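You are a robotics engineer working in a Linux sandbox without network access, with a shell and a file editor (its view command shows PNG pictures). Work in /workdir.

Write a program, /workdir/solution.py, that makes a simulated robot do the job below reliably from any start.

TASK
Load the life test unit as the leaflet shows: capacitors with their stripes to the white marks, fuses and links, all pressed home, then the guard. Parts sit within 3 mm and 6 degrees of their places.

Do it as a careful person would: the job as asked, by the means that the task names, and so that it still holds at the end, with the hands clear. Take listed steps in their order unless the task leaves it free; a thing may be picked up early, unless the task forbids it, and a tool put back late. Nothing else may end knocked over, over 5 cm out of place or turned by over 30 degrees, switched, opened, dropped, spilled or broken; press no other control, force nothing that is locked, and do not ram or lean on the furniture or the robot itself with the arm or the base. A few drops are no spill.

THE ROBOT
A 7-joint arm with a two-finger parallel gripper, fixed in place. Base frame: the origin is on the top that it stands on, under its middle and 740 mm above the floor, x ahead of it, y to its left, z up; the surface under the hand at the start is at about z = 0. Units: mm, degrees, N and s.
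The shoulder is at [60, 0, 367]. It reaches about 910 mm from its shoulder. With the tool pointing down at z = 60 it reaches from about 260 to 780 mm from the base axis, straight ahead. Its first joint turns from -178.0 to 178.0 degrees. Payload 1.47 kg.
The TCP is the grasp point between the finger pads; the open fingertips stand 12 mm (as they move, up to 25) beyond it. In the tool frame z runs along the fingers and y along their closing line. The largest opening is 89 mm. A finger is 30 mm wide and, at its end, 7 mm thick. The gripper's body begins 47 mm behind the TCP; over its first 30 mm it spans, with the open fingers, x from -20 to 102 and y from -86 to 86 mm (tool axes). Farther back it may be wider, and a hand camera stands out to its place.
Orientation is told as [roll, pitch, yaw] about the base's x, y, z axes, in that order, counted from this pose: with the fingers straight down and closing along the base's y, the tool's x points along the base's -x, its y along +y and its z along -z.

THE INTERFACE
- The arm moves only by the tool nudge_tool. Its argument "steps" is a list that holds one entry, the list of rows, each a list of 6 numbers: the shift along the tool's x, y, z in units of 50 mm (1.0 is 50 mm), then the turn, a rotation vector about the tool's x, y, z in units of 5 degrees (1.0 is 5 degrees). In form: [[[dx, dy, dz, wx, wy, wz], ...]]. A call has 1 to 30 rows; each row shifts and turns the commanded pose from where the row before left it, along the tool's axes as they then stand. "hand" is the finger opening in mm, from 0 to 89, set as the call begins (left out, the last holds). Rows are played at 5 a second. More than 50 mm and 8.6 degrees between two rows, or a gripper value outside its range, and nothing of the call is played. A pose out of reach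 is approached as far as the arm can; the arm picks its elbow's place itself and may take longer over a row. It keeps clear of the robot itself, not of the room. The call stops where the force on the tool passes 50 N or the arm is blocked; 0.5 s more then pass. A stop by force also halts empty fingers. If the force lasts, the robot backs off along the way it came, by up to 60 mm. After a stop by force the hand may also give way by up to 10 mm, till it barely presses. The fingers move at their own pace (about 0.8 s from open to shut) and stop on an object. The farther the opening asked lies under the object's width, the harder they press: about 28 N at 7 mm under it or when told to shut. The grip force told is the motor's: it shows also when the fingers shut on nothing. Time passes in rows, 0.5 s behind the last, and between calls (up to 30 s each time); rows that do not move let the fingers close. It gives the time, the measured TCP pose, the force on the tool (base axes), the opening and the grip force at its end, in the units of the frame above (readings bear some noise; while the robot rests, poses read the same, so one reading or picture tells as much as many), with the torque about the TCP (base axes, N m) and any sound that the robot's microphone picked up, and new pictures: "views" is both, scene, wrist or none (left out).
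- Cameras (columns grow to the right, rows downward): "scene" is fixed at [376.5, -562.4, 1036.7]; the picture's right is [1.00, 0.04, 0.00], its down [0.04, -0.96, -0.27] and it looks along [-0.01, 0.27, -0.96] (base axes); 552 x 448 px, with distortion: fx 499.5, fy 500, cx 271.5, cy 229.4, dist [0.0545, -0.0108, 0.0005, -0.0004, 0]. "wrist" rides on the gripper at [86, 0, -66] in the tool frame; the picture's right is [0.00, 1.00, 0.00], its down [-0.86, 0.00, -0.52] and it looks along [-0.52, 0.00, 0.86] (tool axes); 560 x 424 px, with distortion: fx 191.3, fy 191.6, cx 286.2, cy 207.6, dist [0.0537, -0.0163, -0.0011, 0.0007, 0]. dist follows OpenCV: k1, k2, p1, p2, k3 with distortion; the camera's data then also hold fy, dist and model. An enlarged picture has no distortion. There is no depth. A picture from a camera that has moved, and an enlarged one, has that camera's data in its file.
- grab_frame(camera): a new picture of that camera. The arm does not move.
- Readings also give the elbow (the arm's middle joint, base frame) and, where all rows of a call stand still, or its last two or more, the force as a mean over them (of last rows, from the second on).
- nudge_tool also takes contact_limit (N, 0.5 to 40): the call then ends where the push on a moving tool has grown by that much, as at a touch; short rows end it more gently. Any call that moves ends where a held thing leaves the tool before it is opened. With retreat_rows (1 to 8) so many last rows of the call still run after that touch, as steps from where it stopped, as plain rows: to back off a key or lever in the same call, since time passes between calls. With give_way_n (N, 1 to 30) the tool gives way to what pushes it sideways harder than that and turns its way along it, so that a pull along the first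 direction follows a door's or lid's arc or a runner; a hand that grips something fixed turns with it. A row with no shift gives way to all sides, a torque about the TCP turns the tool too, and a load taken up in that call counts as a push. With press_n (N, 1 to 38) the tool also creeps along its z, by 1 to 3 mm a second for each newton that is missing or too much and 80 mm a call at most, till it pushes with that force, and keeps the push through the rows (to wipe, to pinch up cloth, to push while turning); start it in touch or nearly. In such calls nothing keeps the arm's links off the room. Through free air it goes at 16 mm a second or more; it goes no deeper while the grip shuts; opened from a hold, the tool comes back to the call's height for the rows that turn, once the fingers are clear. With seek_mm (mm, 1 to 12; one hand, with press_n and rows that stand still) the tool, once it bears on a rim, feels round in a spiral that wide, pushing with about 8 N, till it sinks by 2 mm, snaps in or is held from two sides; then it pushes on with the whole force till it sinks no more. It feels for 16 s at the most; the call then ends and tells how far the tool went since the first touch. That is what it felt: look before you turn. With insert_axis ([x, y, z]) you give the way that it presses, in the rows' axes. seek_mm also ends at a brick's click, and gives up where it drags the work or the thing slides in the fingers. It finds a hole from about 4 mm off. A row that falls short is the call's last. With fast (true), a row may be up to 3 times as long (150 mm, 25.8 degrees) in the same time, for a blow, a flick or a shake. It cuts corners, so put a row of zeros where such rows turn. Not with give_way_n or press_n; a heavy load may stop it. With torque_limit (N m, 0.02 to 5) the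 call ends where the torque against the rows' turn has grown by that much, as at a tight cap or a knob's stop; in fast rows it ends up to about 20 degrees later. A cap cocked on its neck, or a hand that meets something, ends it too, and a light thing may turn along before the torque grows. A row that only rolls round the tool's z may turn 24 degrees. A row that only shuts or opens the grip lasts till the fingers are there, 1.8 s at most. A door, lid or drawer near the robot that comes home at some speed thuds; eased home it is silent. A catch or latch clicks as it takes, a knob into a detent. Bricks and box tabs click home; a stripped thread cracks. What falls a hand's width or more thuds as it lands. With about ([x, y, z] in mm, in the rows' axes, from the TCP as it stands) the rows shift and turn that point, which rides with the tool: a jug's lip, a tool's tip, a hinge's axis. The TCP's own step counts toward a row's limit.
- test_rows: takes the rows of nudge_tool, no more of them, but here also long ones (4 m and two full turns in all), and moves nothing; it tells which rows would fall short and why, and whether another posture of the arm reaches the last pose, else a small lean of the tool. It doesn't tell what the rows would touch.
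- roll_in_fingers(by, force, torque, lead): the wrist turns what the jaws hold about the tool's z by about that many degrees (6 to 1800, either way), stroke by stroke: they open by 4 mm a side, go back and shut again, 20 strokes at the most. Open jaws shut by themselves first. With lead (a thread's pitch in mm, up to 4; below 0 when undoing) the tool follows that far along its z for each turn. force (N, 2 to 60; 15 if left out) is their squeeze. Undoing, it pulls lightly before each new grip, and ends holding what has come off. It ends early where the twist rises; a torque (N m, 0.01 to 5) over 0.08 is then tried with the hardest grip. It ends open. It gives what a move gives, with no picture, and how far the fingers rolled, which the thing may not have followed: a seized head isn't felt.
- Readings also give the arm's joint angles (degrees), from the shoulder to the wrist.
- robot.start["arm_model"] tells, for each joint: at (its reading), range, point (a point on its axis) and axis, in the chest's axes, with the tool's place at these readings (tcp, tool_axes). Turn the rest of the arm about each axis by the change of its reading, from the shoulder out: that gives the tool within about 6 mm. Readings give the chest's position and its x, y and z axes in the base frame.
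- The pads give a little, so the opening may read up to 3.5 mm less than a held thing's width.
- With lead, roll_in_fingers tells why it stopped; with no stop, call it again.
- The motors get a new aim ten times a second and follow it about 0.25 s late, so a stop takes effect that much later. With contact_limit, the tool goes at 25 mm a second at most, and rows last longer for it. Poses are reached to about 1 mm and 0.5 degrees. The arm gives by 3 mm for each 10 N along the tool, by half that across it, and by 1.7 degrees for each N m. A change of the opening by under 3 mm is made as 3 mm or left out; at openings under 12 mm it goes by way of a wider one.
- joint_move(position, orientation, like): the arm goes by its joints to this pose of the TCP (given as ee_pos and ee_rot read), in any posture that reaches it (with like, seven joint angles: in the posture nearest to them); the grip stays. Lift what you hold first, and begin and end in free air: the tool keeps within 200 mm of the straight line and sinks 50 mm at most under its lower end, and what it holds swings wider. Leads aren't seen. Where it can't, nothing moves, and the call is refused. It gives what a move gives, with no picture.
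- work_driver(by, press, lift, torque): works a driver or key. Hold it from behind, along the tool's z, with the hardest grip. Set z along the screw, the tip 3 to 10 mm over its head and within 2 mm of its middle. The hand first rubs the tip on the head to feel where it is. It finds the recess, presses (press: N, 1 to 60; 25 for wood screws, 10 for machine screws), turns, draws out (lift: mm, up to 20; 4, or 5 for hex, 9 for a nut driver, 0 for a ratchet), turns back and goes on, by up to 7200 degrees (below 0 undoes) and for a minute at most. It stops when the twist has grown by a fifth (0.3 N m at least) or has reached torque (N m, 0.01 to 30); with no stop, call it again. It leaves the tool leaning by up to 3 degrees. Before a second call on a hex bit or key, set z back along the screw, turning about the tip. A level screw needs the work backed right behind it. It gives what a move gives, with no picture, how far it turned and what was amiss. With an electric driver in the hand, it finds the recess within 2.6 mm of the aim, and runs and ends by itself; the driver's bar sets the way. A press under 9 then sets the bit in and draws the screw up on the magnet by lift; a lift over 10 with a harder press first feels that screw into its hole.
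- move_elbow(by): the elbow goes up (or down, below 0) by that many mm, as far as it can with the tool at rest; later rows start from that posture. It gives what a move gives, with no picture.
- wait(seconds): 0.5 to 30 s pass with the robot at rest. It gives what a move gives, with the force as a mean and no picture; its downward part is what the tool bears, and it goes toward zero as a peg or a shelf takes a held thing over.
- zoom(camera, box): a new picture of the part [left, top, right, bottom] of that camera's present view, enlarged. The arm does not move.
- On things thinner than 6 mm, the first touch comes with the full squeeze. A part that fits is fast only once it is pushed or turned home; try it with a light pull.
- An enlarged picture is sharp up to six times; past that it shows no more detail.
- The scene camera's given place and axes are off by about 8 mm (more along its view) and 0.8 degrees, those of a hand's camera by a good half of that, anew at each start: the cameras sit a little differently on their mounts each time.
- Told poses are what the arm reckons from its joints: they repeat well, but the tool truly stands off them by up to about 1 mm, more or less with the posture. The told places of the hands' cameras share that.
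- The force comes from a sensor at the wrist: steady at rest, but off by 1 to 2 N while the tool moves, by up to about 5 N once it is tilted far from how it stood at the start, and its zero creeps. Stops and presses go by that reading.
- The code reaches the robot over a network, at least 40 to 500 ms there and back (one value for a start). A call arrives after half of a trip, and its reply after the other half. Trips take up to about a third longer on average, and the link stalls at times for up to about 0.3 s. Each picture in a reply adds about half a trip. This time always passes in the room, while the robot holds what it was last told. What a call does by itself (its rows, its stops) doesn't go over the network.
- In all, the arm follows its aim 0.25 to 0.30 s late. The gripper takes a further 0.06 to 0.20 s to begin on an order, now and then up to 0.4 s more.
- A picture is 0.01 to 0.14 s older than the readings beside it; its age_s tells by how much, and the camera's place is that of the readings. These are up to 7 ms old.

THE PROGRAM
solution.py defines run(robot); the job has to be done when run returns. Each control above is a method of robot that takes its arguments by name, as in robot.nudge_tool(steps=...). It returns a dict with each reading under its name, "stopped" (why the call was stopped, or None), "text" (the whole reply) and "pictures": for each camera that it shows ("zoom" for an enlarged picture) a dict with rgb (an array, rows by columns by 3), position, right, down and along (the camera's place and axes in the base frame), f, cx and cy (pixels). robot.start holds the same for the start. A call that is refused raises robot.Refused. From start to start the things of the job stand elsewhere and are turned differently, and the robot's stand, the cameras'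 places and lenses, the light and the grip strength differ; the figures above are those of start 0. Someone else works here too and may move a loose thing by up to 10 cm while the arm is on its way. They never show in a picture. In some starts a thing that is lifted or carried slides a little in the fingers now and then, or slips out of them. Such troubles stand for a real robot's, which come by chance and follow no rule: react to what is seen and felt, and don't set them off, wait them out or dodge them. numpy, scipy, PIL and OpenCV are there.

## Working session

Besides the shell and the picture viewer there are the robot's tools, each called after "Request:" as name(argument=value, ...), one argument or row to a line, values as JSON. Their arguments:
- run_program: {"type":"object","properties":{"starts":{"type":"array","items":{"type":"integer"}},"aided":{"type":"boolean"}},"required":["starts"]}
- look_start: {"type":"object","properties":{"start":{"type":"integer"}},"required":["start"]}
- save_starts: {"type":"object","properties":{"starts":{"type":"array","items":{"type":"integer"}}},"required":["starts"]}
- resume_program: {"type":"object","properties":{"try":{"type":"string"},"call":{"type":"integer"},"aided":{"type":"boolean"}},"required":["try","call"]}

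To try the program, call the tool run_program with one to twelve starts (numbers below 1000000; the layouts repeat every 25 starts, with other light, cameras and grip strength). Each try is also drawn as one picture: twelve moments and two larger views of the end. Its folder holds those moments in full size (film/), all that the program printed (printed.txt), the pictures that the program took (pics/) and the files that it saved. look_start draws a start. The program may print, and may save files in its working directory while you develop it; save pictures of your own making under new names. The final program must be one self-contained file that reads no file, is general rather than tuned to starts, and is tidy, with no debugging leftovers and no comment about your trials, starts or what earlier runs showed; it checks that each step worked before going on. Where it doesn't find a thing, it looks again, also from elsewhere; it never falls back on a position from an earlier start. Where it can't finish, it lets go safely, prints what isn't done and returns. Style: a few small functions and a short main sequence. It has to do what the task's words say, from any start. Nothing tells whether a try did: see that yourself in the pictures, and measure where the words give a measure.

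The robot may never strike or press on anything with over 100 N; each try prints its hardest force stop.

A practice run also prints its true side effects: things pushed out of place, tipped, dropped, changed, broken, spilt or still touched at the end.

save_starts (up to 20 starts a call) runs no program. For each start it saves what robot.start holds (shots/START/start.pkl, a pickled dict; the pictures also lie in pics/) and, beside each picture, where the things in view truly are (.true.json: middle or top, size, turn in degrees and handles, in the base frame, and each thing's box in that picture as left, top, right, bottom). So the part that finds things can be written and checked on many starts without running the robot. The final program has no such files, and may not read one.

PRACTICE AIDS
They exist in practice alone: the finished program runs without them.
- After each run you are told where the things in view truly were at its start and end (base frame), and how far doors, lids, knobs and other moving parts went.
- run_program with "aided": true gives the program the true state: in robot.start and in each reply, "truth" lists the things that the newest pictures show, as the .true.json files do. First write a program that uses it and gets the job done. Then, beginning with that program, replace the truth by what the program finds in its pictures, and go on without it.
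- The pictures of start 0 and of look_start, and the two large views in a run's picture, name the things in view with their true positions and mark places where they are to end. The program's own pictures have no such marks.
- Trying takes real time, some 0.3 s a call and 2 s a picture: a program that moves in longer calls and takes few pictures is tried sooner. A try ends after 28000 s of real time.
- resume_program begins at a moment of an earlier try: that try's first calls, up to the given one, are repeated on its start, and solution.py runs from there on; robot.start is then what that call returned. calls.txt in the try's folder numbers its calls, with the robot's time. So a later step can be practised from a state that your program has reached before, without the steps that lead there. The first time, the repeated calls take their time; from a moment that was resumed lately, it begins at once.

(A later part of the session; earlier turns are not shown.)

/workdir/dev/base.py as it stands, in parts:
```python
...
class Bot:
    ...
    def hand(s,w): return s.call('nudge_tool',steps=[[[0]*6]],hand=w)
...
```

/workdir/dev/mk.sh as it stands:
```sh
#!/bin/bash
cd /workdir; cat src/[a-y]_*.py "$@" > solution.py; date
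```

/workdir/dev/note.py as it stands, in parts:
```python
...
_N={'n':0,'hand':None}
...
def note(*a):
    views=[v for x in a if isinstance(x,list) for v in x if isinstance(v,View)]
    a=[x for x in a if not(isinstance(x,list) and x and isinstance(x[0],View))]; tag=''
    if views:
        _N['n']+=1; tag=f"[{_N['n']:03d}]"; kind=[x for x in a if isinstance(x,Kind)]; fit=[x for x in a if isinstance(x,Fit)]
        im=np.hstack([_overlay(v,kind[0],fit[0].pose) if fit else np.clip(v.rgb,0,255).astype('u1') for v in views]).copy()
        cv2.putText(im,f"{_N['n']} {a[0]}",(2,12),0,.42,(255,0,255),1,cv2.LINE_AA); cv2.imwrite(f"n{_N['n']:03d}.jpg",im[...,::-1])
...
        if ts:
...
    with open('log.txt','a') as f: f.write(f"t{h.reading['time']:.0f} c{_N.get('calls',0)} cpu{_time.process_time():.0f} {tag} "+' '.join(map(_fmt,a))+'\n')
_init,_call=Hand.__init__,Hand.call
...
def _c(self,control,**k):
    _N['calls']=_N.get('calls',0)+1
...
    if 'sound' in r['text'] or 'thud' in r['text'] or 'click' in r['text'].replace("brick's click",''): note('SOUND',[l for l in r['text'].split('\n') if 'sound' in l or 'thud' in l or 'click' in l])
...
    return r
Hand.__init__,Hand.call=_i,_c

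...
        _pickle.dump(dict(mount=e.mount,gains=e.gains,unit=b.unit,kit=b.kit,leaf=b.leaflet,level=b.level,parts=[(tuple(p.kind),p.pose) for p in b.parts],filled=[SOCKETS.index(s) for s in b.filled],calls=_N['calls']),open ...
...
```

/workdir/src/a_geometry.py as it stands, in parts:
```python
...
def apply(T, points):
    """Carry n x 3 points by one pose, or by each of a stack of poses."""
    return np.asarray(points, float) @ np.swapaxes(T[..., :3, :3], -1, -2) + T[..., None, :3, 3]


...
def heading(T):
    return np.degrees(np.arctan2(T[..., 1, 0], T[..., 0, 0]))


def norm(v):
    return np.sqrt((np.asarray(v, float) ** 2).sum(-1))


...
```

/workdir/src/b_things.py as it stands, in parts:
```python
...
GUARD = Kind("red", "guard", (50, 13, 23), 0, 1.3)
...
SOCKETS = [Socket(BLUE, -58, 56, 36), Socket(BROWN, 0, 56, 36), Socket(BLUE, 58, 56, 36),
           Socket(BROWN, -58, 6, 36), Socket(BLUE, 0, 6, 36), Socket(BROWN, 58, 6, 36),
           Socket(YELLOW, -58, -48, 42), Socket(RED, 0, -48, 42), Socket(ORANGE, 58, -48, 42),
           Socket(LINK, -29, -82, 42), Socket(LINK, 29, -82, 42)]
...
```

```bash
cd /workdir; python - <<'EOF'
s=open('dev/note.py').read()
s=s.replace("""    h=_N['hand']
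""","""    h=_N['hand']; kind=[x for x in a if isinstance(x,Kind)]; fit=[x for x in a if isinstance(x,Fit)]
    if kind and fit and _N.get('truth'):
        k=kind[0]; T=fit[0].pose; c=apply(T,[(0,0,-k.pin_length/2 if k is not GUARD else -24.5)])[0]
        ts=[t for t in _N['truth'] if k.family in t['name'] and (k.colour in t['name'] or k is GUARD)]
        if ts:
            t=min(ts,key=lambda t:norm(c-t['centre'])); a.append(f"| err {(c-t['centre']).round(1)} tilt {t['tilt']} yaw {t['yaw']:.0f}/{heading(T):.0f}")
""")
s=s.replace("""    return _call(self,control,**k)
""","""    r=_call(self,control,**k)
    if r.get('truth'): _N['truth']=r['truth']
    if 'sound' in r['text'] or 'thud' in r['text'] or 'click' in r['text'].replace("brick's click",''): note('SOUND',[l for l in r['text'].split('\\n') if 'sound' in l or 'thud' in l or 'click' in l])
    if r.get('stopped') and 'as much as was asked' not in r['stopped']: note('STOPPED',control,r['stopped'][:150])
    return r
""")
s+='''
_persist=persist
def persist(worker,step,*a,**k):
    b,e=worker.bench,worker.eye; tag=str(SOCKETS.index(a[0])) if a else step.__name__
    if not _N.get('saved'): _N['saved']=1; _pickle.dump({k:v for k,v in worker.hand.robot.start.items()},open('start.pkl','wb'))
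    if b.unit is not None:
        _pickle.dump(dict(mount=e.mount,gains=e.gains,unit=b.unit,kit=b.kit,leaf=b.leaflet,level=b.level,parts=[(tuple(p.kind),p.pose) for p in b.parts],filled=[SOCKETS.index(s) for s in b.filled],calls=_N['calls']),open(f'state{tag}.pkl','wb'))
    note('=====',tag,'call',_N.get('calls',0))
    return _persist(worker,step,*a,**k)
import builtins as _b
def print(*a): note('PRINT',*a); (a[0]!='Setback:') and _b.print(*a)
'''
open('dev/note.py','w').write(s)
EOF
dev/mk.sh dev/note.py
```

```text
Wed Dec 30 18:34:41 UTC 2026
```

```bash
cd /workdir/dev; export OMP_NUM_THREADS=1 OPENBLAS_NUM_THREADS=1; nohup nice -n 19 python sim.py > sim.out 2>&1 &
```

```text
(no output)
```

Request:
run_program(
  starts=[1,3,4,23],
  aided=true,
)

```text
start 1: the program ran to its end; ended at 8474 s after 5650 calls; force stops 0; side effects: none; picture: runs/020_start1/film.png
truly, at the start (base frame, mm): life test unit middle [494.0, 86.0, 30.0], turned -90.0 degrees; clear guard middle [733.0, 180.0, 48.0], turned 0.0 degrees; blue test capacitor middle [243.0, -24.0, 27.0], turned -58.0 degrees; brown test capacitor middle [203.0, 242.0, 25.0], turned -6.0 degrees; blue test capacitor middle [287.0, 246.0, 27.0], turned -1.0 degrees; brown test capacitor middle [177.0, 122.0, 25.0], turned 170.0 degrees; blue test capacitor middle [287.0, 125.0, 27.0], turned -110.0 degrees; brown test capacitor middle [293.0, -22.0, 25.0], turned -76.0 degrees; yellow plug-in fuse middle [682.0, -47.0, 17.0], turned 122.0 degrees; red plug-in fuse middle [800.0, 24.0, 17.0], turned 120.0 degrees; orange plug-in fuse middle [584.0, 256.0, 17.0], turned 14.0 degrees; white link plug middle [598.0, 221.0, 18.0], turned -179.0 degrees; white link plug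 middle [784.0, -78.0, 12.0], turned -72.0 degrees
truly, at the end (base frame, mm): life test unit middle [495.0, 86.0, 30.0], turned -90.0 degrees; clear guard middle [733.0, 180.0, 48.0], turned 0.0 degrees; blue test capacitor middle [551.0, 144.0, 53.0], turned -90.0 degrees; brown test capacitor middle [551.0, 86.0, 49.0], turned -90.0 degrees; blue test capacitor middle [501.0, 86.0, 53.0], turned -90.0 degrees; brown test capacitor middle [177.0, 122.0, 25.0], turned 170.0 degrees; blue test capacitor middle [551.0, 28.0, 53.0], turned -90.0 degrees; brown test capacitor middle [501.0, 144.0, 49.0], turned -90.0 degrees; yellow plug-in fuse middle [357.0, 115.0, 17.0], turned -151.0 degrees; red plug-in fuse middle [362.0, -27.0, 17.0], turned -41.0 degrees; orange plug-in fuse middle [447.0, 28.0, 47.0], turned 90.0 degrees; white link plug middle [436.0, 183.0, 42.0], turned -29.0 degrees; white link plug middle [785.0, -85.0, 6.0], turned -77.0 degrees; life test kit board middle [490.0, 95.0, 13.0], turned 0.0 degrees; leaflet middle [411.0, 416.0, 133.0], turned 8.0 degrees; red banana plug middle [105.0, 202.0, 6.0], turned 0.0 degrees
Not done: brown capacitor, yellow fuse, red fuse, link, link, guard

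start 3: the program ran to its end; ended at 5673 s after 4413 calls; force stops 4, the hardest at 73 N; side effects: none; picture: runs/020_start3/film.png
truly, at the start (base frame, mm): life test unit middle [490.0, 65.0, 30.0], turned 0.0 degrees; clear guard middle [733.0, 180.0, 48.0], turned 0.0 degrees; blue test capacitor middle [221.0, 171.0, 27.0], turned 10.0 degrees; brown test capacitor middle [395.0, 294.0, 12.0], turned 62.0 degrees; blue test capacitor middle [373.0, 199.0, 27.0], turned 67.0 degrees; brown test capacitor middle [175.0, 9.0, 25.0], turned -8.0 degrees; blue test capacitor middle [286.0, 2.0, 27.0], turned 99.0 degrees; brown test capacitor middle [172.0, 112.0, 25.0], turned 88.0 degrees; yellow plug-in fuse middle [681.0, 277.0, 5.0], turned 4.0 degrees; red plug-in fuse middle [710.0, 34.0, 17.0], turned -47.0 degrees; orange plug-in fuse middle [480.0, -72.0, 10.0], turned -2.0 degrees; white link plug middle [555.0, 241.0, 18.0], turned -172.0 degrees; white link plug middle [660.0, -71.0, 15.0], turned 0.0 degrees; leaflet middle [532.0, 428.0, 133.0], turned 4.0 degrees; red test lead middle [85.0, 356.0, 3.0]
truly, at the end (base frame, mm): life test unit middle [487.0, 64.0, 30.0], turned 2.0 degrees; clear guard middle [733.0, 180.0, 48.0], turned 0.0 degrees; blue test capacitor middle [487.0, 70.0, 53.0], turned 2.0 degrees; brown test capacitor middle [429.0, 68.0, 49.0], turned 2.0 degrees; blue test capacitor middle [427.0, 118.0, 53.0], turned 2.0 degrees; blue test capacitor middle [547.0, 121.0, 57.0], turned 75.0 degrees; brown test capacitor middle [485.0, 120.0, 49.0], turned 2.0 degrees; yellow plug-in fuse middle [478.0, 220.0, 17.0], turned -120.0 degrees; red plug-in fuse middle [718.0, 41.0, 17.0],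 turned -26.0 degrees; orange plug-in fuse middle [480.0, -90.0, 5.0], turned -2.0 degrees; white link plug middle [460.0, -19.0, 47.0], turned -178.0 degrees; white link plug middle [661.0, -73.0, 11.0], turned 0.0 degrees; life test kit board middle [490.0, 95.0, 13.0], turned 0.0 degrees
Not done: brown capacitor, yellow fuse, red fuse, orange fuse, link, guard

start 4: the program ran to its end; ended at 8871 s after 5774 calls; force stops 4, the hardest at 61 N; side effects: none; picture: runs/020_start4/film.png
truly, at the start (base frame, mm): life test unit middle [490.0, 65.0, 30.0], turned 0.0 degrees; clear guard middle [733.0, 180.0, 48.0], turned 0.0 degrees; blue test capacitor middle [245.0, 124.0, 27.0], turned 62.0 degrees; brown test capacitor middle [307.0, 275.0, 13.0], turned 82.0 degrees; blue test capacitor middle [329.0, 39.0, 27.0], turned -65.0 degrees; brown test capacitor middle [242.0, 200.0, 25.0], turned -65.0 degrees; blue test capacitor middle [298.0, -35.0, 27.0], turned -4.0 degrees; brown test capacitor middle [179.0, -7.0, 25.0], turned -45.0 degrees; yellow plug-in fuse middle [767.0, 40.0, 17.0], turned 171.0 degrees; red plug-in fuse middle [729.0, 274.0, 9.0], turned -32.0 degrees; orange plug-in fuse middle [775.0, -63.0, 17.0], turned 177.0 degrees; white link plug middle [540.0, -84.0, 10.0], turned -149.0 degrees; white link plug middle [713.0, -78.0, 12.0], turned 86.0 degrees; leaflet middle [514.0, 412.0, 133.0], turned 5.0 degrees; life test kit board middle [490.0, 95.0, 13.0], turned 0.0 degrees
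truly, at the end (base frame, mm): life test unit middle [491.0, 65.0, 30.0], turned 0.0 degrees; clear guard middle [734.0, 180.0, 48.0], turned 0.0 degrees; blue test capacitor middle [549.0, 121.0, 53.0], turned 0.0 degrees; brown test capacitor middle [549.0, 71.0, 49.0], turned 0.0 degrees; blue test capacitor middle [491.0, 71.0, 53.0], turned 0.0 degrees; brown test capacitor middle [433.0, 70.0, 49.0], turned 0.0 degrees; blue test capacitor middle [433.0, 120.0, 53.0], turned 0.0 degrees; brown test capacitor middle [491.0, 121.0, 49.0], turned 0.0 degrees; yellow plug-in fuse middle [562.0, 226.0, 17.0], turned -90.0 degrees; red plug-in fuse middle [501.0, 226.0, 17.0], turned -90.0 degrees; orange plug-in fuse middle [441.0, 224.0, 17.0], turned -90.0 degrees; white link plug middle [521.0, -17.0, 47.0], turned -180.0 degrees; white link plug middle [713.0, -84.0, 6.0], turned 90.0 degrees; life test kit board middle [491.0, 95.0, 13.0], turned 0.0 degrees; leaflet middle [514.0, 412.0, 133.0], turned 5.0 degrees
Not done: yellow fuse, red fuse, orange fuse, link, guard

start 23: the program ran to its end; ended at 6113 s after 4515 calls; force stops 2, the hardest at 69 N; side effects: none; picture: runs/020_start23/film.png
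truly, at the start (base frame, mm): life test unit middle [393.0, -300.0, 30.0], turned -45.0 degrees; clear guard middle [646.0, -391.0, 48.0], turned -45.0 degrees; blue test capacitor middle [298.0, -12.0, 27.0], turned 5.0 degrees; brown test capacitor middle [477.0, -136.0, 25.0], turned -50.0 degrees; blue test capacitor middle [258.0, -214.0, 27.0], turned -44.0 degrees; brown test capacitor middle [252.0, -154.0, 24.0], turned -59.0 degrees; blue test capacitor middle [174.0, -46.0, 27.0], turned -177.0 degrees; brown test capacitor middle [205.0, -225.0, 25.0], turned 8.0 degrees; yellow plug-in fuse middle [562.0, -463.0, 29.0], turned -45.0 degrees; red plug-in fuse middle [454.0, -524.0, 17.0], turned -118.0 degrees; orange plug-in fuse middle [559.0, -288.0, 17.0], turned -136.0 degrees; white link plug middle [355.0, -452.0, 18.0], turned 156.0 degrees; white link plug middle [430.0, -490.0, 18.0], turned 95.0 degrees; leaflet middle [700.0, -91.0, 133.0], turned -30.0 degrees; life test kit board middle [414.0, -279.0, 13.0], turned -45.0 degrees; red banana plug middle [217.0, 69.0, 6.0], turned -45.0 degrees
truly, at the end (base frame, mm): life test unit middle [393.0, -301.0, 30.0], turned -45.0 degrees; clear guard middle [648.0, -393.0, 48.0], turned -45.0 degrees; blue test capacitor middle [473.0, -302.0, 53.0], turned -45.0 degrees; brown test capacitor middle [477.0, -136.0, 25.0], turned -50.0 degrees; blue test capacitor middle [391.0, -220.0, 53.0], turned -45.0 degrees; brown test capacitor middle [356.0, -255.0, 49.0], turned -45.0 degrees; blue test capacitor middle [397.0, -296.0, 53.0], turned -45.0 degrees; brown test capacitor middle [432.0, -261.0, 49.0], turned -45.0 degrees; yellow plug-in fuse middle [563.0, -464.0, 29.0], turned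 -46.0 degrees; red plug-in fuse middle [525.0, -204.0, 17.0], turned -137.0 degrees; orange plug-in fuse middle [409.0, -87.0, 17.0], turned -166.0 degrees; white link plug middle [356.0, -379.0, 47.0], turned 135.0 degrees; white link plug middle [314.0, -339.0, 47.0], turned 135.0 degrees; life test kit board middle [414.0, -280.0, 13.0], turned -45.0 degrees
Not done: brown capacitor, yellow fuse, red fuse, orange fuse, guard
```

```bash
cd /workdir; cat dev/sim.out | sort -n | cut -c1-260; for s in 1 3 4 23; do echo == $s; grep "SETBACK" runs/020_start$s/log.txt | sed 's/^.*SETBACK//' | cut -c1-80 | sort | uniq -c | sort -rn | head -12; done
```

```text
0 [56s] 0:1|11>15 1:4|46>45R,2|0>0 2:4|30>60R,1|15>15 3:4|30>60R,2|0>0 4:4|60>30R,1|15>15 5:5|44>45R,1|0>0(9s) 6:1|16>15U(12s) 7:8|60>53D! 8:6|37>53D! 9:4|37>53D 10:7|15>15L,4|52>38D G:2
1 [54s] 0:4|60>30R,1|0>0 1:9|34>60R,2|0>0 2:4|30>60R,1|0>0 3:11|34>60R,1|0>0 4:4|30>60R,1|0>0 5:NONE 6:4|0>0!L,9|37>53U! 7:8|14>15!(9s)L,7|52>38D! 8:4|1>0!L,10|45>45U! 9:11|38>53D 10:16|25>52L,7|60>30D G:3
2 [76s] 0:4|45>45R,1|15>15(9s) 1:4|45>45R,2|15>15 2:5|60>30R,1|15>15 3:4|32>60R,2|0>0(10s) 4:7|33>60R,1|15>15 5:8|29>60R,2|0>0 6:7|27>0L,7|45>45U! 7:NONE 8:NONE 9:5|36>53D 10:6|37>53D G:2
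3 [49s] 0:3|30>60R,1|0>0(8s) 1:5|45>45R,1|0>0 2:3|45>45R,1|15>15 3:8|34>60R,2|0>0(9s) 4:4|33>60R,1|0>0 5:NONE 6:5|1>0!L,6|45>45D! 7:6|45>45D! 8:6|59>53D! 9:6|29>60D 10:5|37>0L,4|38>53U G:3
4 [71s] 0:3|46>45R,1|15>15 1:4|60>30R,1|0>0 2:4|45>45R,1|0>0 3:1|15>15(9s)L,3|45>45R,1|0>0 4:8|33>60R,1|0>0 5:NONE 6:7|2>0!L,7|45>45D! 7:8|20>53D! 8:7|0>0!L,6|45>45D! 9:3|49>23D 10:6|26>0L,4|52>38D G:2
5 [82s] 0:4|30>60R,1|15>15 1:4|45>45R,2|15>15(9s) 2:5|48>45R,1|0>0 3:9|47>45R,1|0>0 4:6|29>60R,1|15>15 5:5|32>30L,3|45>45R,1|0>0 6:8|38>53D! 7:(guard)6|23>23R,NONE 8:16|31>30!L,6|45>45D! 9:6|16>15L,4|52>38D 10:12|17>38L,4|52>38D G:2
6 [59s] 0:3|45>45R,1|0>0(8s) 1:3|45>45R,1|0>0 2:7|29>60R,1|0>0 3:3|61>30R,1|0>0 4:8|62>30R,1|15>15 5:2|0>0L,3|45>45R,1|0>0 6:6|13>8!L,6|45>45D! 7:6|8>8!L,6|45>45D! 8:6|39>53D! 9:7|8>8L,5|38>53U 10:NONE G:3
7 [73s] 0:4|27>45(13s)L,2|45>45R,1|0>0 1:4|29>60R,3|15>15 2:4|30>30L,3|45>45(10s)R,2|0>0 3:6|29>60R,1|0>0 4:4|22>15(8s)L,2|30>60R,1|0>0 5:9|31>60R,1|0>0 6:7|67>23D! 7:7|38>53D! 8:7|40>53D! 9:7|52>38D 10:7|38>53D G:1
8 [76s] 0:1|15>15(8s) 1:3|45>45(13s)R,1|0>0 2:1|15>15 3:3|45>45(13s)R,1|0>0 4:6|30>60R,1|0>0 5:2|0>0(10s)L,3|45>45R,1|0>0 6:(link)6|7>8L,(link)7|10>8L,NONE 7:4|30>0!L,6|45>45U! 8:6|1>0!L,6|45>45D! 9:4|52>38D 10:4|52>38D
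9 [63s] 0:3|45>45R,1|15>15 1:5|31>60R,2|0>0 2:11|47>45R,1|0>0 3:7|30>60R,2|0>0 4:3|16>15L,3|45>45R,1|15>15 5:8|47>45R,2|0>0 6:6|7>8!L,9|52>38D! 7:8|1>0L,7|52>38D! 8:5|19>0!L,8|60>30D! 9:4|18>15L,8|52>38D 10:5|28>8L,7|60>30D G:3
10 [57s] 0:3|30>60R,1|15>15 1:6|15>15 2:3|45>45R,1|15>15 3:4|46>45R,1|0>0 4:4|44>45R,1|0>0 5:6|33>60R,2|0>0 6:7|38>53D! 7:(guard)6|23>23R,16|52>53!L,6|52>38D! 8:NONE 9:4|8>8L,5|52>38D 10:10|26>22L,4|52>38D G:2
11 [53s] 0:3|30>60R,1|0>0 1:4|45>45R,1|0>0 2:9|34>60R,1|15>15 3:4|61>30R,1|0>0 4:9|47>45R,1|15>15 5:1|0>0L,3|45>45R,1|0>0 6:9|23>38D! 7:10|36>53D! 8:6|2>0!L,6|45>45D! 9:4|37>53D 10:10|30>60L,5|52>38D G:2
12 [43s] 0:4|45>45R,1|15>15 1:3|30>60R,2|0>0 2:8|33>60R,1|15>15 3:4|30>60R,2|0>0 4:8|32>60R,1|15>15 5:7|34>60R,2|0>0 6:8|37>53D! 7:3|1>0!L,6|52>38D! 8:NONE 9:6|44>45D 10:6|12>8L,4|52>38D G:2
13 [46s] 0:3|44>45R,1|0>0 1:3|45>45R,1|0>0 2:3|60>30R,1|15>15 3:3|45>45R,1|0>0 4:3|21>15L,3|45>45R,1|15>15 5:7|61>30R,1|0>0 6:6|63>45D! 7:6|60>30D! 8:12|7>8L,6|45>45U! 9:8|38>53D 10:9|1>0L,4|52>38D G:2
14 [51s] 0:4|47>45R,1|15>15 1:5|61>30R,2|15>15 2:4|61>30R,1|0>0 3:4|48>45R,1|0>0 4:4|35>30L,3|45>45R,1|0>0 5:4|22>21L,3|45>45R,1|0>0 6:(guard)5|22>23R,15|45>45!L,9|60>30D! 7:10|0>0L,7|52>38D! 8:4|24>0!L,9|60>30D! 9:6|68>23D 10:11|23>8L,8|68>23D G:2
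15 [62s] 0:8|31>60R,1|0>0 1:3|45>45R,1|0>0 2:3|30>30(11s)L,3|30>60R,1|0>0 3:4|60>30R,1|0>0 4:7|30>15L,3|45>45R,1|0>0 5:14|34>60R,1|0>0 6:12|7>8!L,7|68>23D! 7:7|53>38D! 8:13|37>53D! 9:5|58>15D 10:13|44>45D G:3
16 [123s] 0:6|31>60(11s)R,2|15>15 1:8|45>45(10s)R,3|15>15 2:9|33>60R,2|15>15 3:2|14>15(31s)L,4|45>45R,3|15>15 4:4|21>15L,5|45>45R,2|15>15 5:NONE 6:11|29>30!L,7|45>45U! 7:7|52>38D! 8:7|29>60U! 9:8|60>30D 10:9|1>0L,4|52>38D G:1
17 [52s] 0:4|30>60R,1|15>15 1:8|45>45R,1|0>0 2:7|46>45R,1|0>0 3:10|47>45R,1|0>0 4:9|60>30R,1|0>0 5:10|48>45R,1|0>0 6:(guard)5|23>23R,10|1>0!L,6|45>45D! 7:7|7>8!L,6|52>38D! 8:8|0>0L,6|45>45D! 9:5|38>53D 10:5|16>15L,4|52>38D G:2
18 [72s] 0:4|44>45R,1|15>15 1:9|33>60R,4|15>15(10s) 2:4|30>60R,1|15>15 3:8|30>60R,2|0>0 4:2|15>15L,3|45>45R,1|15>15 5:4|30>15L,3|45>45R,1|0>0 6:5|1>0!L,7|45>45D! 7:17|6>8!(10s)L,6|52>38D! 8:7|41>45U! 9:9|7>8L,5|52>38D 10:10|0>0L,4|52>38D G:2
19 [61s] 0:5|30>60R,1|15>15 1:4|45>45R,1|0>0 2:8|47>45R,1|0>0 3:6|30>60R,2|0>0 4:2|15>15L,3|45>45R,1|0>0 5:5|15>15L,3|45>45R,1|0>0 6:9|38>53U! 7:5|1>0!L,6|45>45D! 8:3|1>0!L,6|45>45U! 9:7|45>45D 10:(guard)2|8>8R,8|4>8L,8|60>30D G:1
20 [84s] 0:4|61>30R,1|15>15 1:4|30>60R,2|0>0 2:4|47>45R,1|15>15(9s) 3:3|14>15(9s)L,3|45>45R,1|0>0 4:4|31>60R,1|15>15 5:NONE 6:9|45>45D! 7:(guard)5|23>23R,(orange fuse)7|8>8!(9s)L,NONE 8:6|45>45D! 9:9|51>60D 10:4|1>0L,4|52>38D G:2
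21 [59s] 0:3|46>45R,1|15>15 1:7|35>60R,2|0>0 2:3|45>45R,1|0>0 3:9|47>45R,1|0>0 4:6|31>60R,1|0>0 5:11|31>60R,2|0>0 6:9|38>53U! 7:7|57>53D! 8:5|8>8!L,6|45>45U! 9:5|37>53D 10:4|56>38D G:2
22 [72s] 0:10|30>60R,1|15>15 1:3|45>45R,2|0>0 2:3|30>30L,3|45>45R,1|0>0(9s) 3:4|30>60R,2|0>0 4:4|21>21L,3|45>45R,1|15>15 5:4|30>60R,2|0>0(8s) 6:4|27>0!L,6|45>45D! 7:9|58>53D! 8:9|13>15!L,6|45>45D! 9:7|37>53D 10:11|8>8L,4|52>38D G:2
23 [65s] 0:3|45>45R,1|0>0 1:3|43>45R,1|0>0 2:3|30>60R,1|0>0 3:3|46>45R,1|0>0 4:8|41>60R,1|0>0 5:7|47>45R,1|0>0 6:2|22>23D 7:6|8>8!L,6|52>38D! 8:(guard)5|23>23R,7|0>0L,6|45>45D! 9:8|30>60D 10:10|39>53D! G:2
24 [44s] 0:3|31>60R,1|0>0 1:3|45>45R,2|0>0 2:4|45>45R,1|0>0 3:6|61>30R,1|0>0 4:3|44>45R,1|15>15 5:5|60>30L,3|45>45R,2|0>0 6:13|7>8L,6|45>45D! 7:6|5>7!L,6|68>23D! 8:10|0>0!L,6|45>45U! 9:5|37>53D 10:10|30>60D G:2
== 1
      8  the link does not go in
      6  there is no way to take a brown capacitor
      6  the yellow fuse does not go in
      4  the orange fuse does not go in
      4  the arm was stopped on its way: the held thing left the tool; the commanded pos
      3  the goal of the move is not in free air
      3  joint_move was refused: it found no way there; nothing moved
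      2  the part in the fingers can't be made out
      1  the part has slipped out
      1  the fingers landed on something
== 3
      6  there is no way to take a brown capacitor
      6  the orange fuse does not go in
      6  the link does not go in
      5  there is no way to take a red fuse
      5  the yellow fuse does not go in
      1  the red fuse does not go in
      1  the hand met something: stopped in row 3: the held thing left the tool; the com
== 4
      7  the link does not go in
      6  the yellow fuse does not go in
      6  the orange fuse does not go in
      4  the red fuse does not go in
      1  the part in the fingers can't be made out
      1  the grip is not on the part
      1  the brown capacitor does not go in
      1  joint_move was refused: it found no way there; nothing moved
== 23
      8  the fingers landed on something
      6  the yellow fuse does not go in
      5  the red fuse does not go in
      4  the orange fuse does not go in
      1  the part has slipped out
      1  the link does not go in
      1  the goal of the move is not in free air
      1  the brown capacitor does not go in
      1  no clear way for the arm
```

```bash
cd /workdir; f=runs/020_start4/log.txt; a=$(grep -n "===== 0" $f | cut -d: -f1); sed -n "$a,$((a+44))p" $f | sed 's/ cpu[0-9]*//' | cut -c1-210; grep "=====" $f | cut -c1-60 | tr '\n' ';'; echo;  a=$(grep -n "===== 6" $f | cut -d: -f1); sed -n "$a,$((a+75))p" $f | sed 's/ c[0-9]* cpu[0-9]*//' | cut -c1-200
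```

```text
t195 c117  ===== 0 call 117
t195 c117  MOVE socket0 blue capacitor [298.04 -31.57  25.67] False 3.35 44.89 45.00 [314.7 155.2  39.3   0.    0.   30.2] 30 40
t207 c122 [015] hover blue capacitor at [297.3 -32.   25.6] z[0.07 1.   0.  ] sup 0.79 col 0.77 mar 0 0.84 0.85 | err [-0.9 -0.  -1.4] tilt 90 yaw -4/-10
t212 c124  down None [ 0.1  -0.13  0.54] [-0.5, -1.5, 2.4]
t213 c125  grip 30.00 30 27.90 [-0.3, -1.6, 2.7]
t218 c129 [016] held blue capacitor at [297.6 -32.4  69.4] z[0.07 1.   0.  ] sup 0.86 col 0.83 mar 0 [-0.8  0.1 -0.2  0.2 -0.1  2.7] | err [-0.6  0.6 -1.6] tilt 90 yaw -57/-6
t226 c133 [017] held blue capacitor at [314.8 155.9  83.6] z[-0.01  0.    1.  ] sup 0.92 col 0.7 mar 0 [ 1.   0.5 -1.8  0.1 -0.3 -4.6] | err [-1.2  1.9 -1.4] tilt 0 yaw 25/23
t231 c136  settle [-0.24  0.08  0.02  0.18 -0.06 -0.01]
t234 c137  peck [-0.07 -0.11  1.88] False [-0.3, -0.2, 1.2]
t236 c138  sink [-0.27 -0.01 -0.82] True [-0.4, 0.2, 2.0]
t240 c140  MOVE socket0 blue capacitor [314.47 155.22  38.5 ] True 0.87 14.99 15.03 [431.6 121.7  55.4   0.    0.    0.2] 30 40
t248 c143  find_unit 0.64 0.88 0.00
t254 c147 [018] hover blue capacitor at [315.2 155.5  38.5] z[-0. -0.  1.] sup 0.98 col 0.69 mar 0 0.75 0.78 | err [-0.8  0.5 -1.5] tilt 0 yaw 32/31
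t259 c149  down None [-0.22 -0.27  0.2 ] [-0.1, -0.7, 0.6]
t261 c150  grip 29.70 30 28.20 [-0.1, -0.7, 0.9]
t266 c154 [019] held blue capacitor at [314.5 156.2  83.8] z[-0. -0.  1.] sup 0.94 col 0.71 mar 0 [-0.3  0.8  0.5 -0.1 -0.3  1.9] | err [-1.5  1.2 -1.2] tilt 0 yaw 32/32
t269 c157 [020] held blue capacitor at [440.5 127.1 119.3] z[0. 0. 1.] sup 0.94 col 0.81 mar 0 [-0.3  0.6  0.2 -0.3 -0.3  3.7] | err [-0.5  1.1 -1.7] tilt 0 yaw 0/2
t269 c158 [021] sight socket0 2 [0.09 0.36] 0.78
t275 c161  settle [-0.14 -0.18 -0.26 -0.15 -0.13 -0.15]
t279 c162  peck [-0.36 -0.26  7.1 ] True [-0.2, -0.5, 0.7]
t282 c163  sink [-0.15  0.03  4.21] True [0.1, -0.5, 0.9]
t290 c168 [022] before press
t295 c170  touch [0.06 0.04 5.17] [0.3, -0.5, 0.8]
t296 c171  STOPPED nudge_tool stopped in row 4: the force on the tool passed its limit at 52 N (the readings are from after the stop); the commanded pose is now the measured one
t296 c171  pressed [ 1.66 -0.06  0.57] [0.2, -0.7, -0.4] stopped in row 4: the force on the tool passed its limit at 52 N (the readings are from after the stop); the commanded pose is now the measured one s so 
stopped in row 4: the force on the tool passed its limit at 52 N (the readings are from after the stop); the commanded pose is now the measured one
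t300 c175 [023] home blue capacitor at [432.2 122.3  55.4] z[ 0.02 -0.    1.  ] sup 0.87 col 0.83 mar 0 [0.5 0.3 0.  0.3 0.9 0.3] | err [ 0.2  1.3 -1.6] tilt 1 yaw 0/0
t308 c181 [024] measure blue capacitor at [431.9 122.5  55.1] z[ 0.02 -0.    1.  ] sup [0.92 0.81] col [0.87 0.81] mar 818 | err [-0.1  1.5 -1.9] tilt 1 yaw 0/-0
t308 c181  MOVE socket0 blue capacitor [431.95 122.47  55.13] True 0.78 1.10 0.04 [431.7 122.   55.4   0.    0.    0.1] 30 40
t317 c184  find_unit 0.67 0.55 0.00
t322 c188 [025] hover blue capacitor at [432.  122.1  55.2] z[0.02 0.   1.  ] sup 0.94 col 0.83 mar 0 0.41 0.92 | err [-0.1  1.  -1.8] tilt 1 yaw 0/0
t327 c190  down None [-0.22 -0.12 -0.05] [0.0, -1.0, 0.1]
t329 c191  grip 29.70 30 27.90 [-0.3, -0.7, 0.4]
t334 c195 [026] held blue capacitor at [432.  122.2 100.1] z[ 0.01 -0.    1.  ] sup 0.92 col 0.71 mar 0 [-0.6  0.   0.2 -0.  -0.5  0.8] | err [-1.   1.2 -1.9] tilt 1 yaw 0/0
t337 c198 [027] held blue capacitor at [432.3 121.8 120.2] z[-0. -0.  1.] sup 0.9 col 0.7 mar 0 [-0.5  0.7  0.1  0.1 -0.5  0.7] | err [-0.7  0.8 -1.8] tilt 0 yaw 0/0
t337 c199 [028] sight socket0 2 [-1.12 -0.52] 0.90
t343 c202  settle [ 0.09 -0.15 -0.51 -0.09  0.19 -0.11]
t346 c203  peck [-0.2   0.21  6.72] False [-0.2, -1.2, -0.4]
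t349 c204  sink [-0.1   0.61  3.92] True [-0.6, -1.3, 0.7]
t356 c209 [029] before press
t361 c211  touch [ 0.29 -0.17  5.17] [0.5, -0.8, 0.5]
t364 c212  pressed [ 1.69 -0.37  0.47] [-12.5, -7.1, 39.2] None ard: snap
stops so far: 1, the hardest at 52 N
t368 c216 [030] home blue capacitor at [430.8 121.7  55.4] z[-0. -0.  1.] sup 0.87 col 0.82 mar 0 [-1.2 -0.3  0.   0.3 -0.1  0.4] | err [-0.2  1.7 -0.6] tilt 0 yaw 0/0
t368 c216  ===== 1 call 216
t195 c117 cpu40  ===== 0 call 117;t368 c216 cpu57  ===== 1 call 216;t477 c277 cpu66  ===== 2 call 277;t937 c545 cpu119  ===== 3 call 545;t1119 c645 cpu147  ===== 4 call 645;t1481 c842 cpu201  ===== 5 call 842;t1994 c1155 cpu249  ===== 6 call 1155;t3694 c2307 cpu356  ===== 7 call 2307;t5082 c3221 cpu453  ===== 8 call 3221;t6806 c4375 cpu566  ===== 9 call 4375;t8512 c5537 cpu663  ===== 10 call 5537;
t1994  ===== 6 call 1155
t1994  MOVE socket6 yellow fuse [767.91  46.38  15.87] False 6.31 0.67 0.00 [565.1 226.5  15.7  69.4 -69.1 -69.1] 28.80 38.80
t2002 [153] hover yellow fuse at [768.4  46.9  15.8] z[0.16 0.99 0.01] sup 0.9 col 1.0 mar 0 0.70 0.32 | err [-0.5  1.3 -1.3] tilt 90 yaw 171/171
t2007  down None [ 0.57 -0.03 -0.21] [0.6, -1.2, 0.7]
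t2009  grip 29.10 28.80 27.40 [0.7, -1.3, 0.8]
t2014 [154] held yellow fuse at [768.7  46.8  60.3] z[0.15 0.99 0.01] sup 0.84 col 0.97 mar 0 [-0.3 -0.2 -0.1 -0.1  0.3  0. ] | err [-0.2  1.3 -0.7] tilt 90 yaw 172/171
t2020 [155] held yellow fuse at [565.8 226.8  60.3] z[-1. -0. -0.] sup 0.86 col 0.95 mar 0 [-0.9  0.1 -0.3 -0.   0.2 -0. ] | err [-1.6  0.8 -0.7] tilt 91 yaw -89/-90
t2026  sink [0.18 0.11 0.42] True [0.7, -1.5, 0.7]
t2038 [156] measure yellow fuse at [566.  226.8  15.2] z[-1.   -0.01 -0.01] sup [0.9  0.93] col [1.   0.98] mar 842 | err [-0.4  1.9 -1.7] tilt 90 yaw -90/-90
t2038  MOVE socket6 yellow fuse [566.03 226.81  15.19] True 6.53 38.16 52.50 [ 433.1   17.3   57.5   -0.1    0.  -179.6] 28.80 38.80
t2043  find_unit 0.62 0.83 0.00
t2050 [157] hover yellow fuse at [566.3 226.7  15.1] z[-1.   -0.01 -0.  ] sup 1.0 col 1.0 mar 0 0.25 0.66 | err [-0.1  1.8 -1.9] tilt 90 yaw -90/-89
t2055  down None [0.41 0.02 0.3 ] [0.6, -1.9, 0.5]
t2057  grip 28.80 28.80 28.20 [0.5, -1.8, 0.8]
t2061 [158] held yellow fuse at [566.2 227.3  59.5] z[-1.   -0.   -0.01] sup 1.0 col 0.98 mar 0 [-0.6 -0.9  0.1 -0.2 -0.2  0.1] | err [-0.2  1.3 -1.5] tilt 90 yaw -90/-90
t2065  refused joint_move was refused: it found no way there; nothing moved [ 49.  24.  -9. 113. 123. -24. -90.] [ 12.  26.  -7. 120.  86.  22. -34.] [ 555.9  227.   227.6 -170.    -0.6  -58.4] [ 630.
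t2072 [159] held yellow fuse at [433.1 -14.9 107. ] z[0. 0. 1.] sup 0.99 col 0.96 mar 0 [ 0.2  0.6 -1.3 -0.1 -0.2  0.2] | err [ 0.1  1.1 -0.6] tilt 0 yaw -180/-179
t2072 [160] sight socket6 1 [0.17 0.02] 0.28
t2078  settle [-0.07 -0.04  0.34 -0.02  0.24 -0.05]
t2081  peck [-0.08  0.58  4.38] True [2.0, 2.3, -1.2]
t2085  peck [0.01 0.4  4.37] True [2.3, 1.3, -0.8]
t2088  peck [ 0.12 -0.92  5.38] True [1.8, 2.0, -0.1]
t2093  peck [-0.58  0.96  4.63] True [2.0, 1.1, -1.0]
t2097  peck [-0.39  0.12  3.92] True [2.1, 1.6, -0.4]
t2100  peck [0.16 1.36 4.63] True [1.8, 0.9, -1.1]
t2104  peck [ 0.52 -1.94  5.43] True [1.4, 1.6, -0.7]
t2108  peck [-0.39 -0.7   5.47] True [1.7, 1.4, -0.5]
t2112  peck [ 0.32 -0.44  5.63] True [2.1, 1.5, -0.4]
t2116  peck [0.22 2.16 5.13] True [2.0, 0.6, -0.5]
t2118 [161] held yellow fuse at [433.2  19.4  63.5] z[-0.    0.01  1.  ] sup 0.94 col 0.96 mar 0 [-0.1  0.6 -1.1 -0.1 -0.   0.1] | err [ 0.2  1.3 -1.1] tilt 3 yaw -180/-179
t2122  peck [ 0.08 -1.82  5.52] True [1.8, 1.2, -0.8]
t2126  peck [0.68 0.85 5.58] True [1.8, 1.4, -0.5]
t2130  peck [-0.28 -1.8   5.73] True [2.3, 1.4, -0.4]
t2134  peck [-0.83  2.3   4.83] True [2.1, 1.4, -1.1]
t2137  peck [ 0.38 -0.15  5.58] True [1.9, 1.4, -0.4]
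t2141  peck [ 0.18 -3.62  5.52] True [1.8, 1.5, -0.7]
t2145  peck [-0.23 -0.37  5.63] True [1.7, 1.3, -0.5]
t2149  peck [ 0.47 -1.04  5.67] True [1.7, 1.5, 0.4]
t2153  peck [-0.83 -1.24  5.57] True [1.8, 1.4, -0.5]
t2157  peck [-0.23 -2.99  5.49] True [2.1, 1.2, -0.6]
t2159 [162] held yellow fuse at [432.8  14.   63.7] z[0.   0.01 1.  ] sup 0.89 col 0.96 mar 0 [-0.3  0.6 -1.3 -0.1 -0.   0.1] | err [-0.2  2.  -0.9] tilt 3 yaw -180/-180
t2163  peck [0.42 2.95 5.2 ] True [2.1, 1.2, -1.1]
t2167  peck [-1.52  0.79  5.55] True [1.5, 1.6, -0.5]
t2171  peck [ 1.47 -0.63  5.8 ] True [1.7, 1.2, -0.6]
t2175  peck [0.93 1.69 4.35] True [1.7, 1.2, -0.8]
t2179  peck [-0.68 -0.15  5.7 ] True [2.0, 1.3, -0.6]
t2183  peck [ 1.12 -0.19  5.66] True [1.9, 1.1, -1.2]
t2187  peck [-0.23  1.65  5.  ] True [1.6, 1.1, -0.7]
t2190  peck [0.02 2.85 5.9 ] True [1.7, 1.1, -1.1]
t2194  peck [-0.88 -2.49  5.66] True [1.8, 1.1, -0.4]
t2198  peck [ 1.38 -2.11  5.55] True [1.6, 1.3, -0.5]
t2200 [163] held yellow fuse at [434.4  14.9  64.1] z[-0.  0.  1.] sup 0.9 col 0.96 mar 0 [-0.2  0.7 -0.9 -0.1 -0.1  0.1] | err [ 0.4  1.9 -0.5] tilt 2 yaw -180/-180
t2204  peck [-0.63  3.32  5.81] True [2.1, 1.1, -0.7]
t2208  peck [-1.33 -0.66  5.81] True [1.8, 1.2, -0.5]
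t2212  peck [ 1.03 -3.36  5.61] True [1.9, 1.3, -0.5]
t2216  peck [1.67 1.42 4.91] True [1.8, 1.4, 0.1]
t2220  peck [-0.98  1.44  4.81] True [2.5, 1.5, -0.9]
t2223  peck [-0.13  4.32  5.51] True [1.9, 1.2, 0.3]
t2228  peck [0.97 0.8  4.56] True [2.1, 1.0, -0.7]
t2231  peck [ 0.83 -2.96  5.61] True [2.0, 1.7, -0.1]
t2235  peck [1.21 3.   5.56] True [1.9, 1.5, -0.5]
t2239  peck [-1.39 -1.9   5.66] True [1.9, 1.2, -0.5]
t2239  PRINT Setback: the yellow fuse does not go in
t2239  SETBACK the yellow fuse does not go in
t2242  refused joint_move was refused: it found no way there; nothing moved [-22.  19.  -4. 132.  50.  70.  27.] [ 50.  23.  -9. 114. 121. -24. -87.] [432.  -12.6 159.1 -96.   95.7  47.6] [ 554.9  226
t2245  refused joint_move was refused: it found no way there; nothing moved [ 12.  21.  -5. 123.  85.  22. -30.] [ 50.  23.  -9. 114. 121. -24. -87.] [ 620.2   90.9  179.4 -135.4   49.5  -23.9] [ 554.
t2265  sink [-0.95 -0.14  0.15] True [0.6, -2.1, 1.4]
t2272  find_unit 0.61 1.06 1.00
t2287  posture differs [ 16.  -2. -14. 127.  -0.  58.   1.] [  1.  -2.   0. 127.   0.  58.   1.]
t2315 [164] measure yellow fuse at [564.  226.9  15. ] z[-1.   -0.01 -0.01] sup [0.92 0.98] col [0.97 0.99] mar 762 | err [-0.4  0.9 -2. ] tilt 90 yaw -90/-89
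t2315  stock []
t2315  MOVE socket6 yellow fuse [563.99 226.89  14.95] True 6.48 37.82 52.50 [ 433.1   17.1   57.5   -0.1    0.  -179.6] 28.80 38.80
t2320  find_unit 0.57 0.77 0.00
t2326 [165] hover yellow fuse at [564.2 227.   14.9] z[-1.   -0.01  0.01] sup 1.0 col 1.0 mar 0 0.19 0.61 | err [-0.2  1.  -2.1] tilt 90 yaw -90/-90
t2331  down None [ 0.25  0.48 -0.42] [1.0, -1.6, 0.9]
t2332  grip 28.80 28.80 27.50 [1.1, -1.4, 1.3]
```

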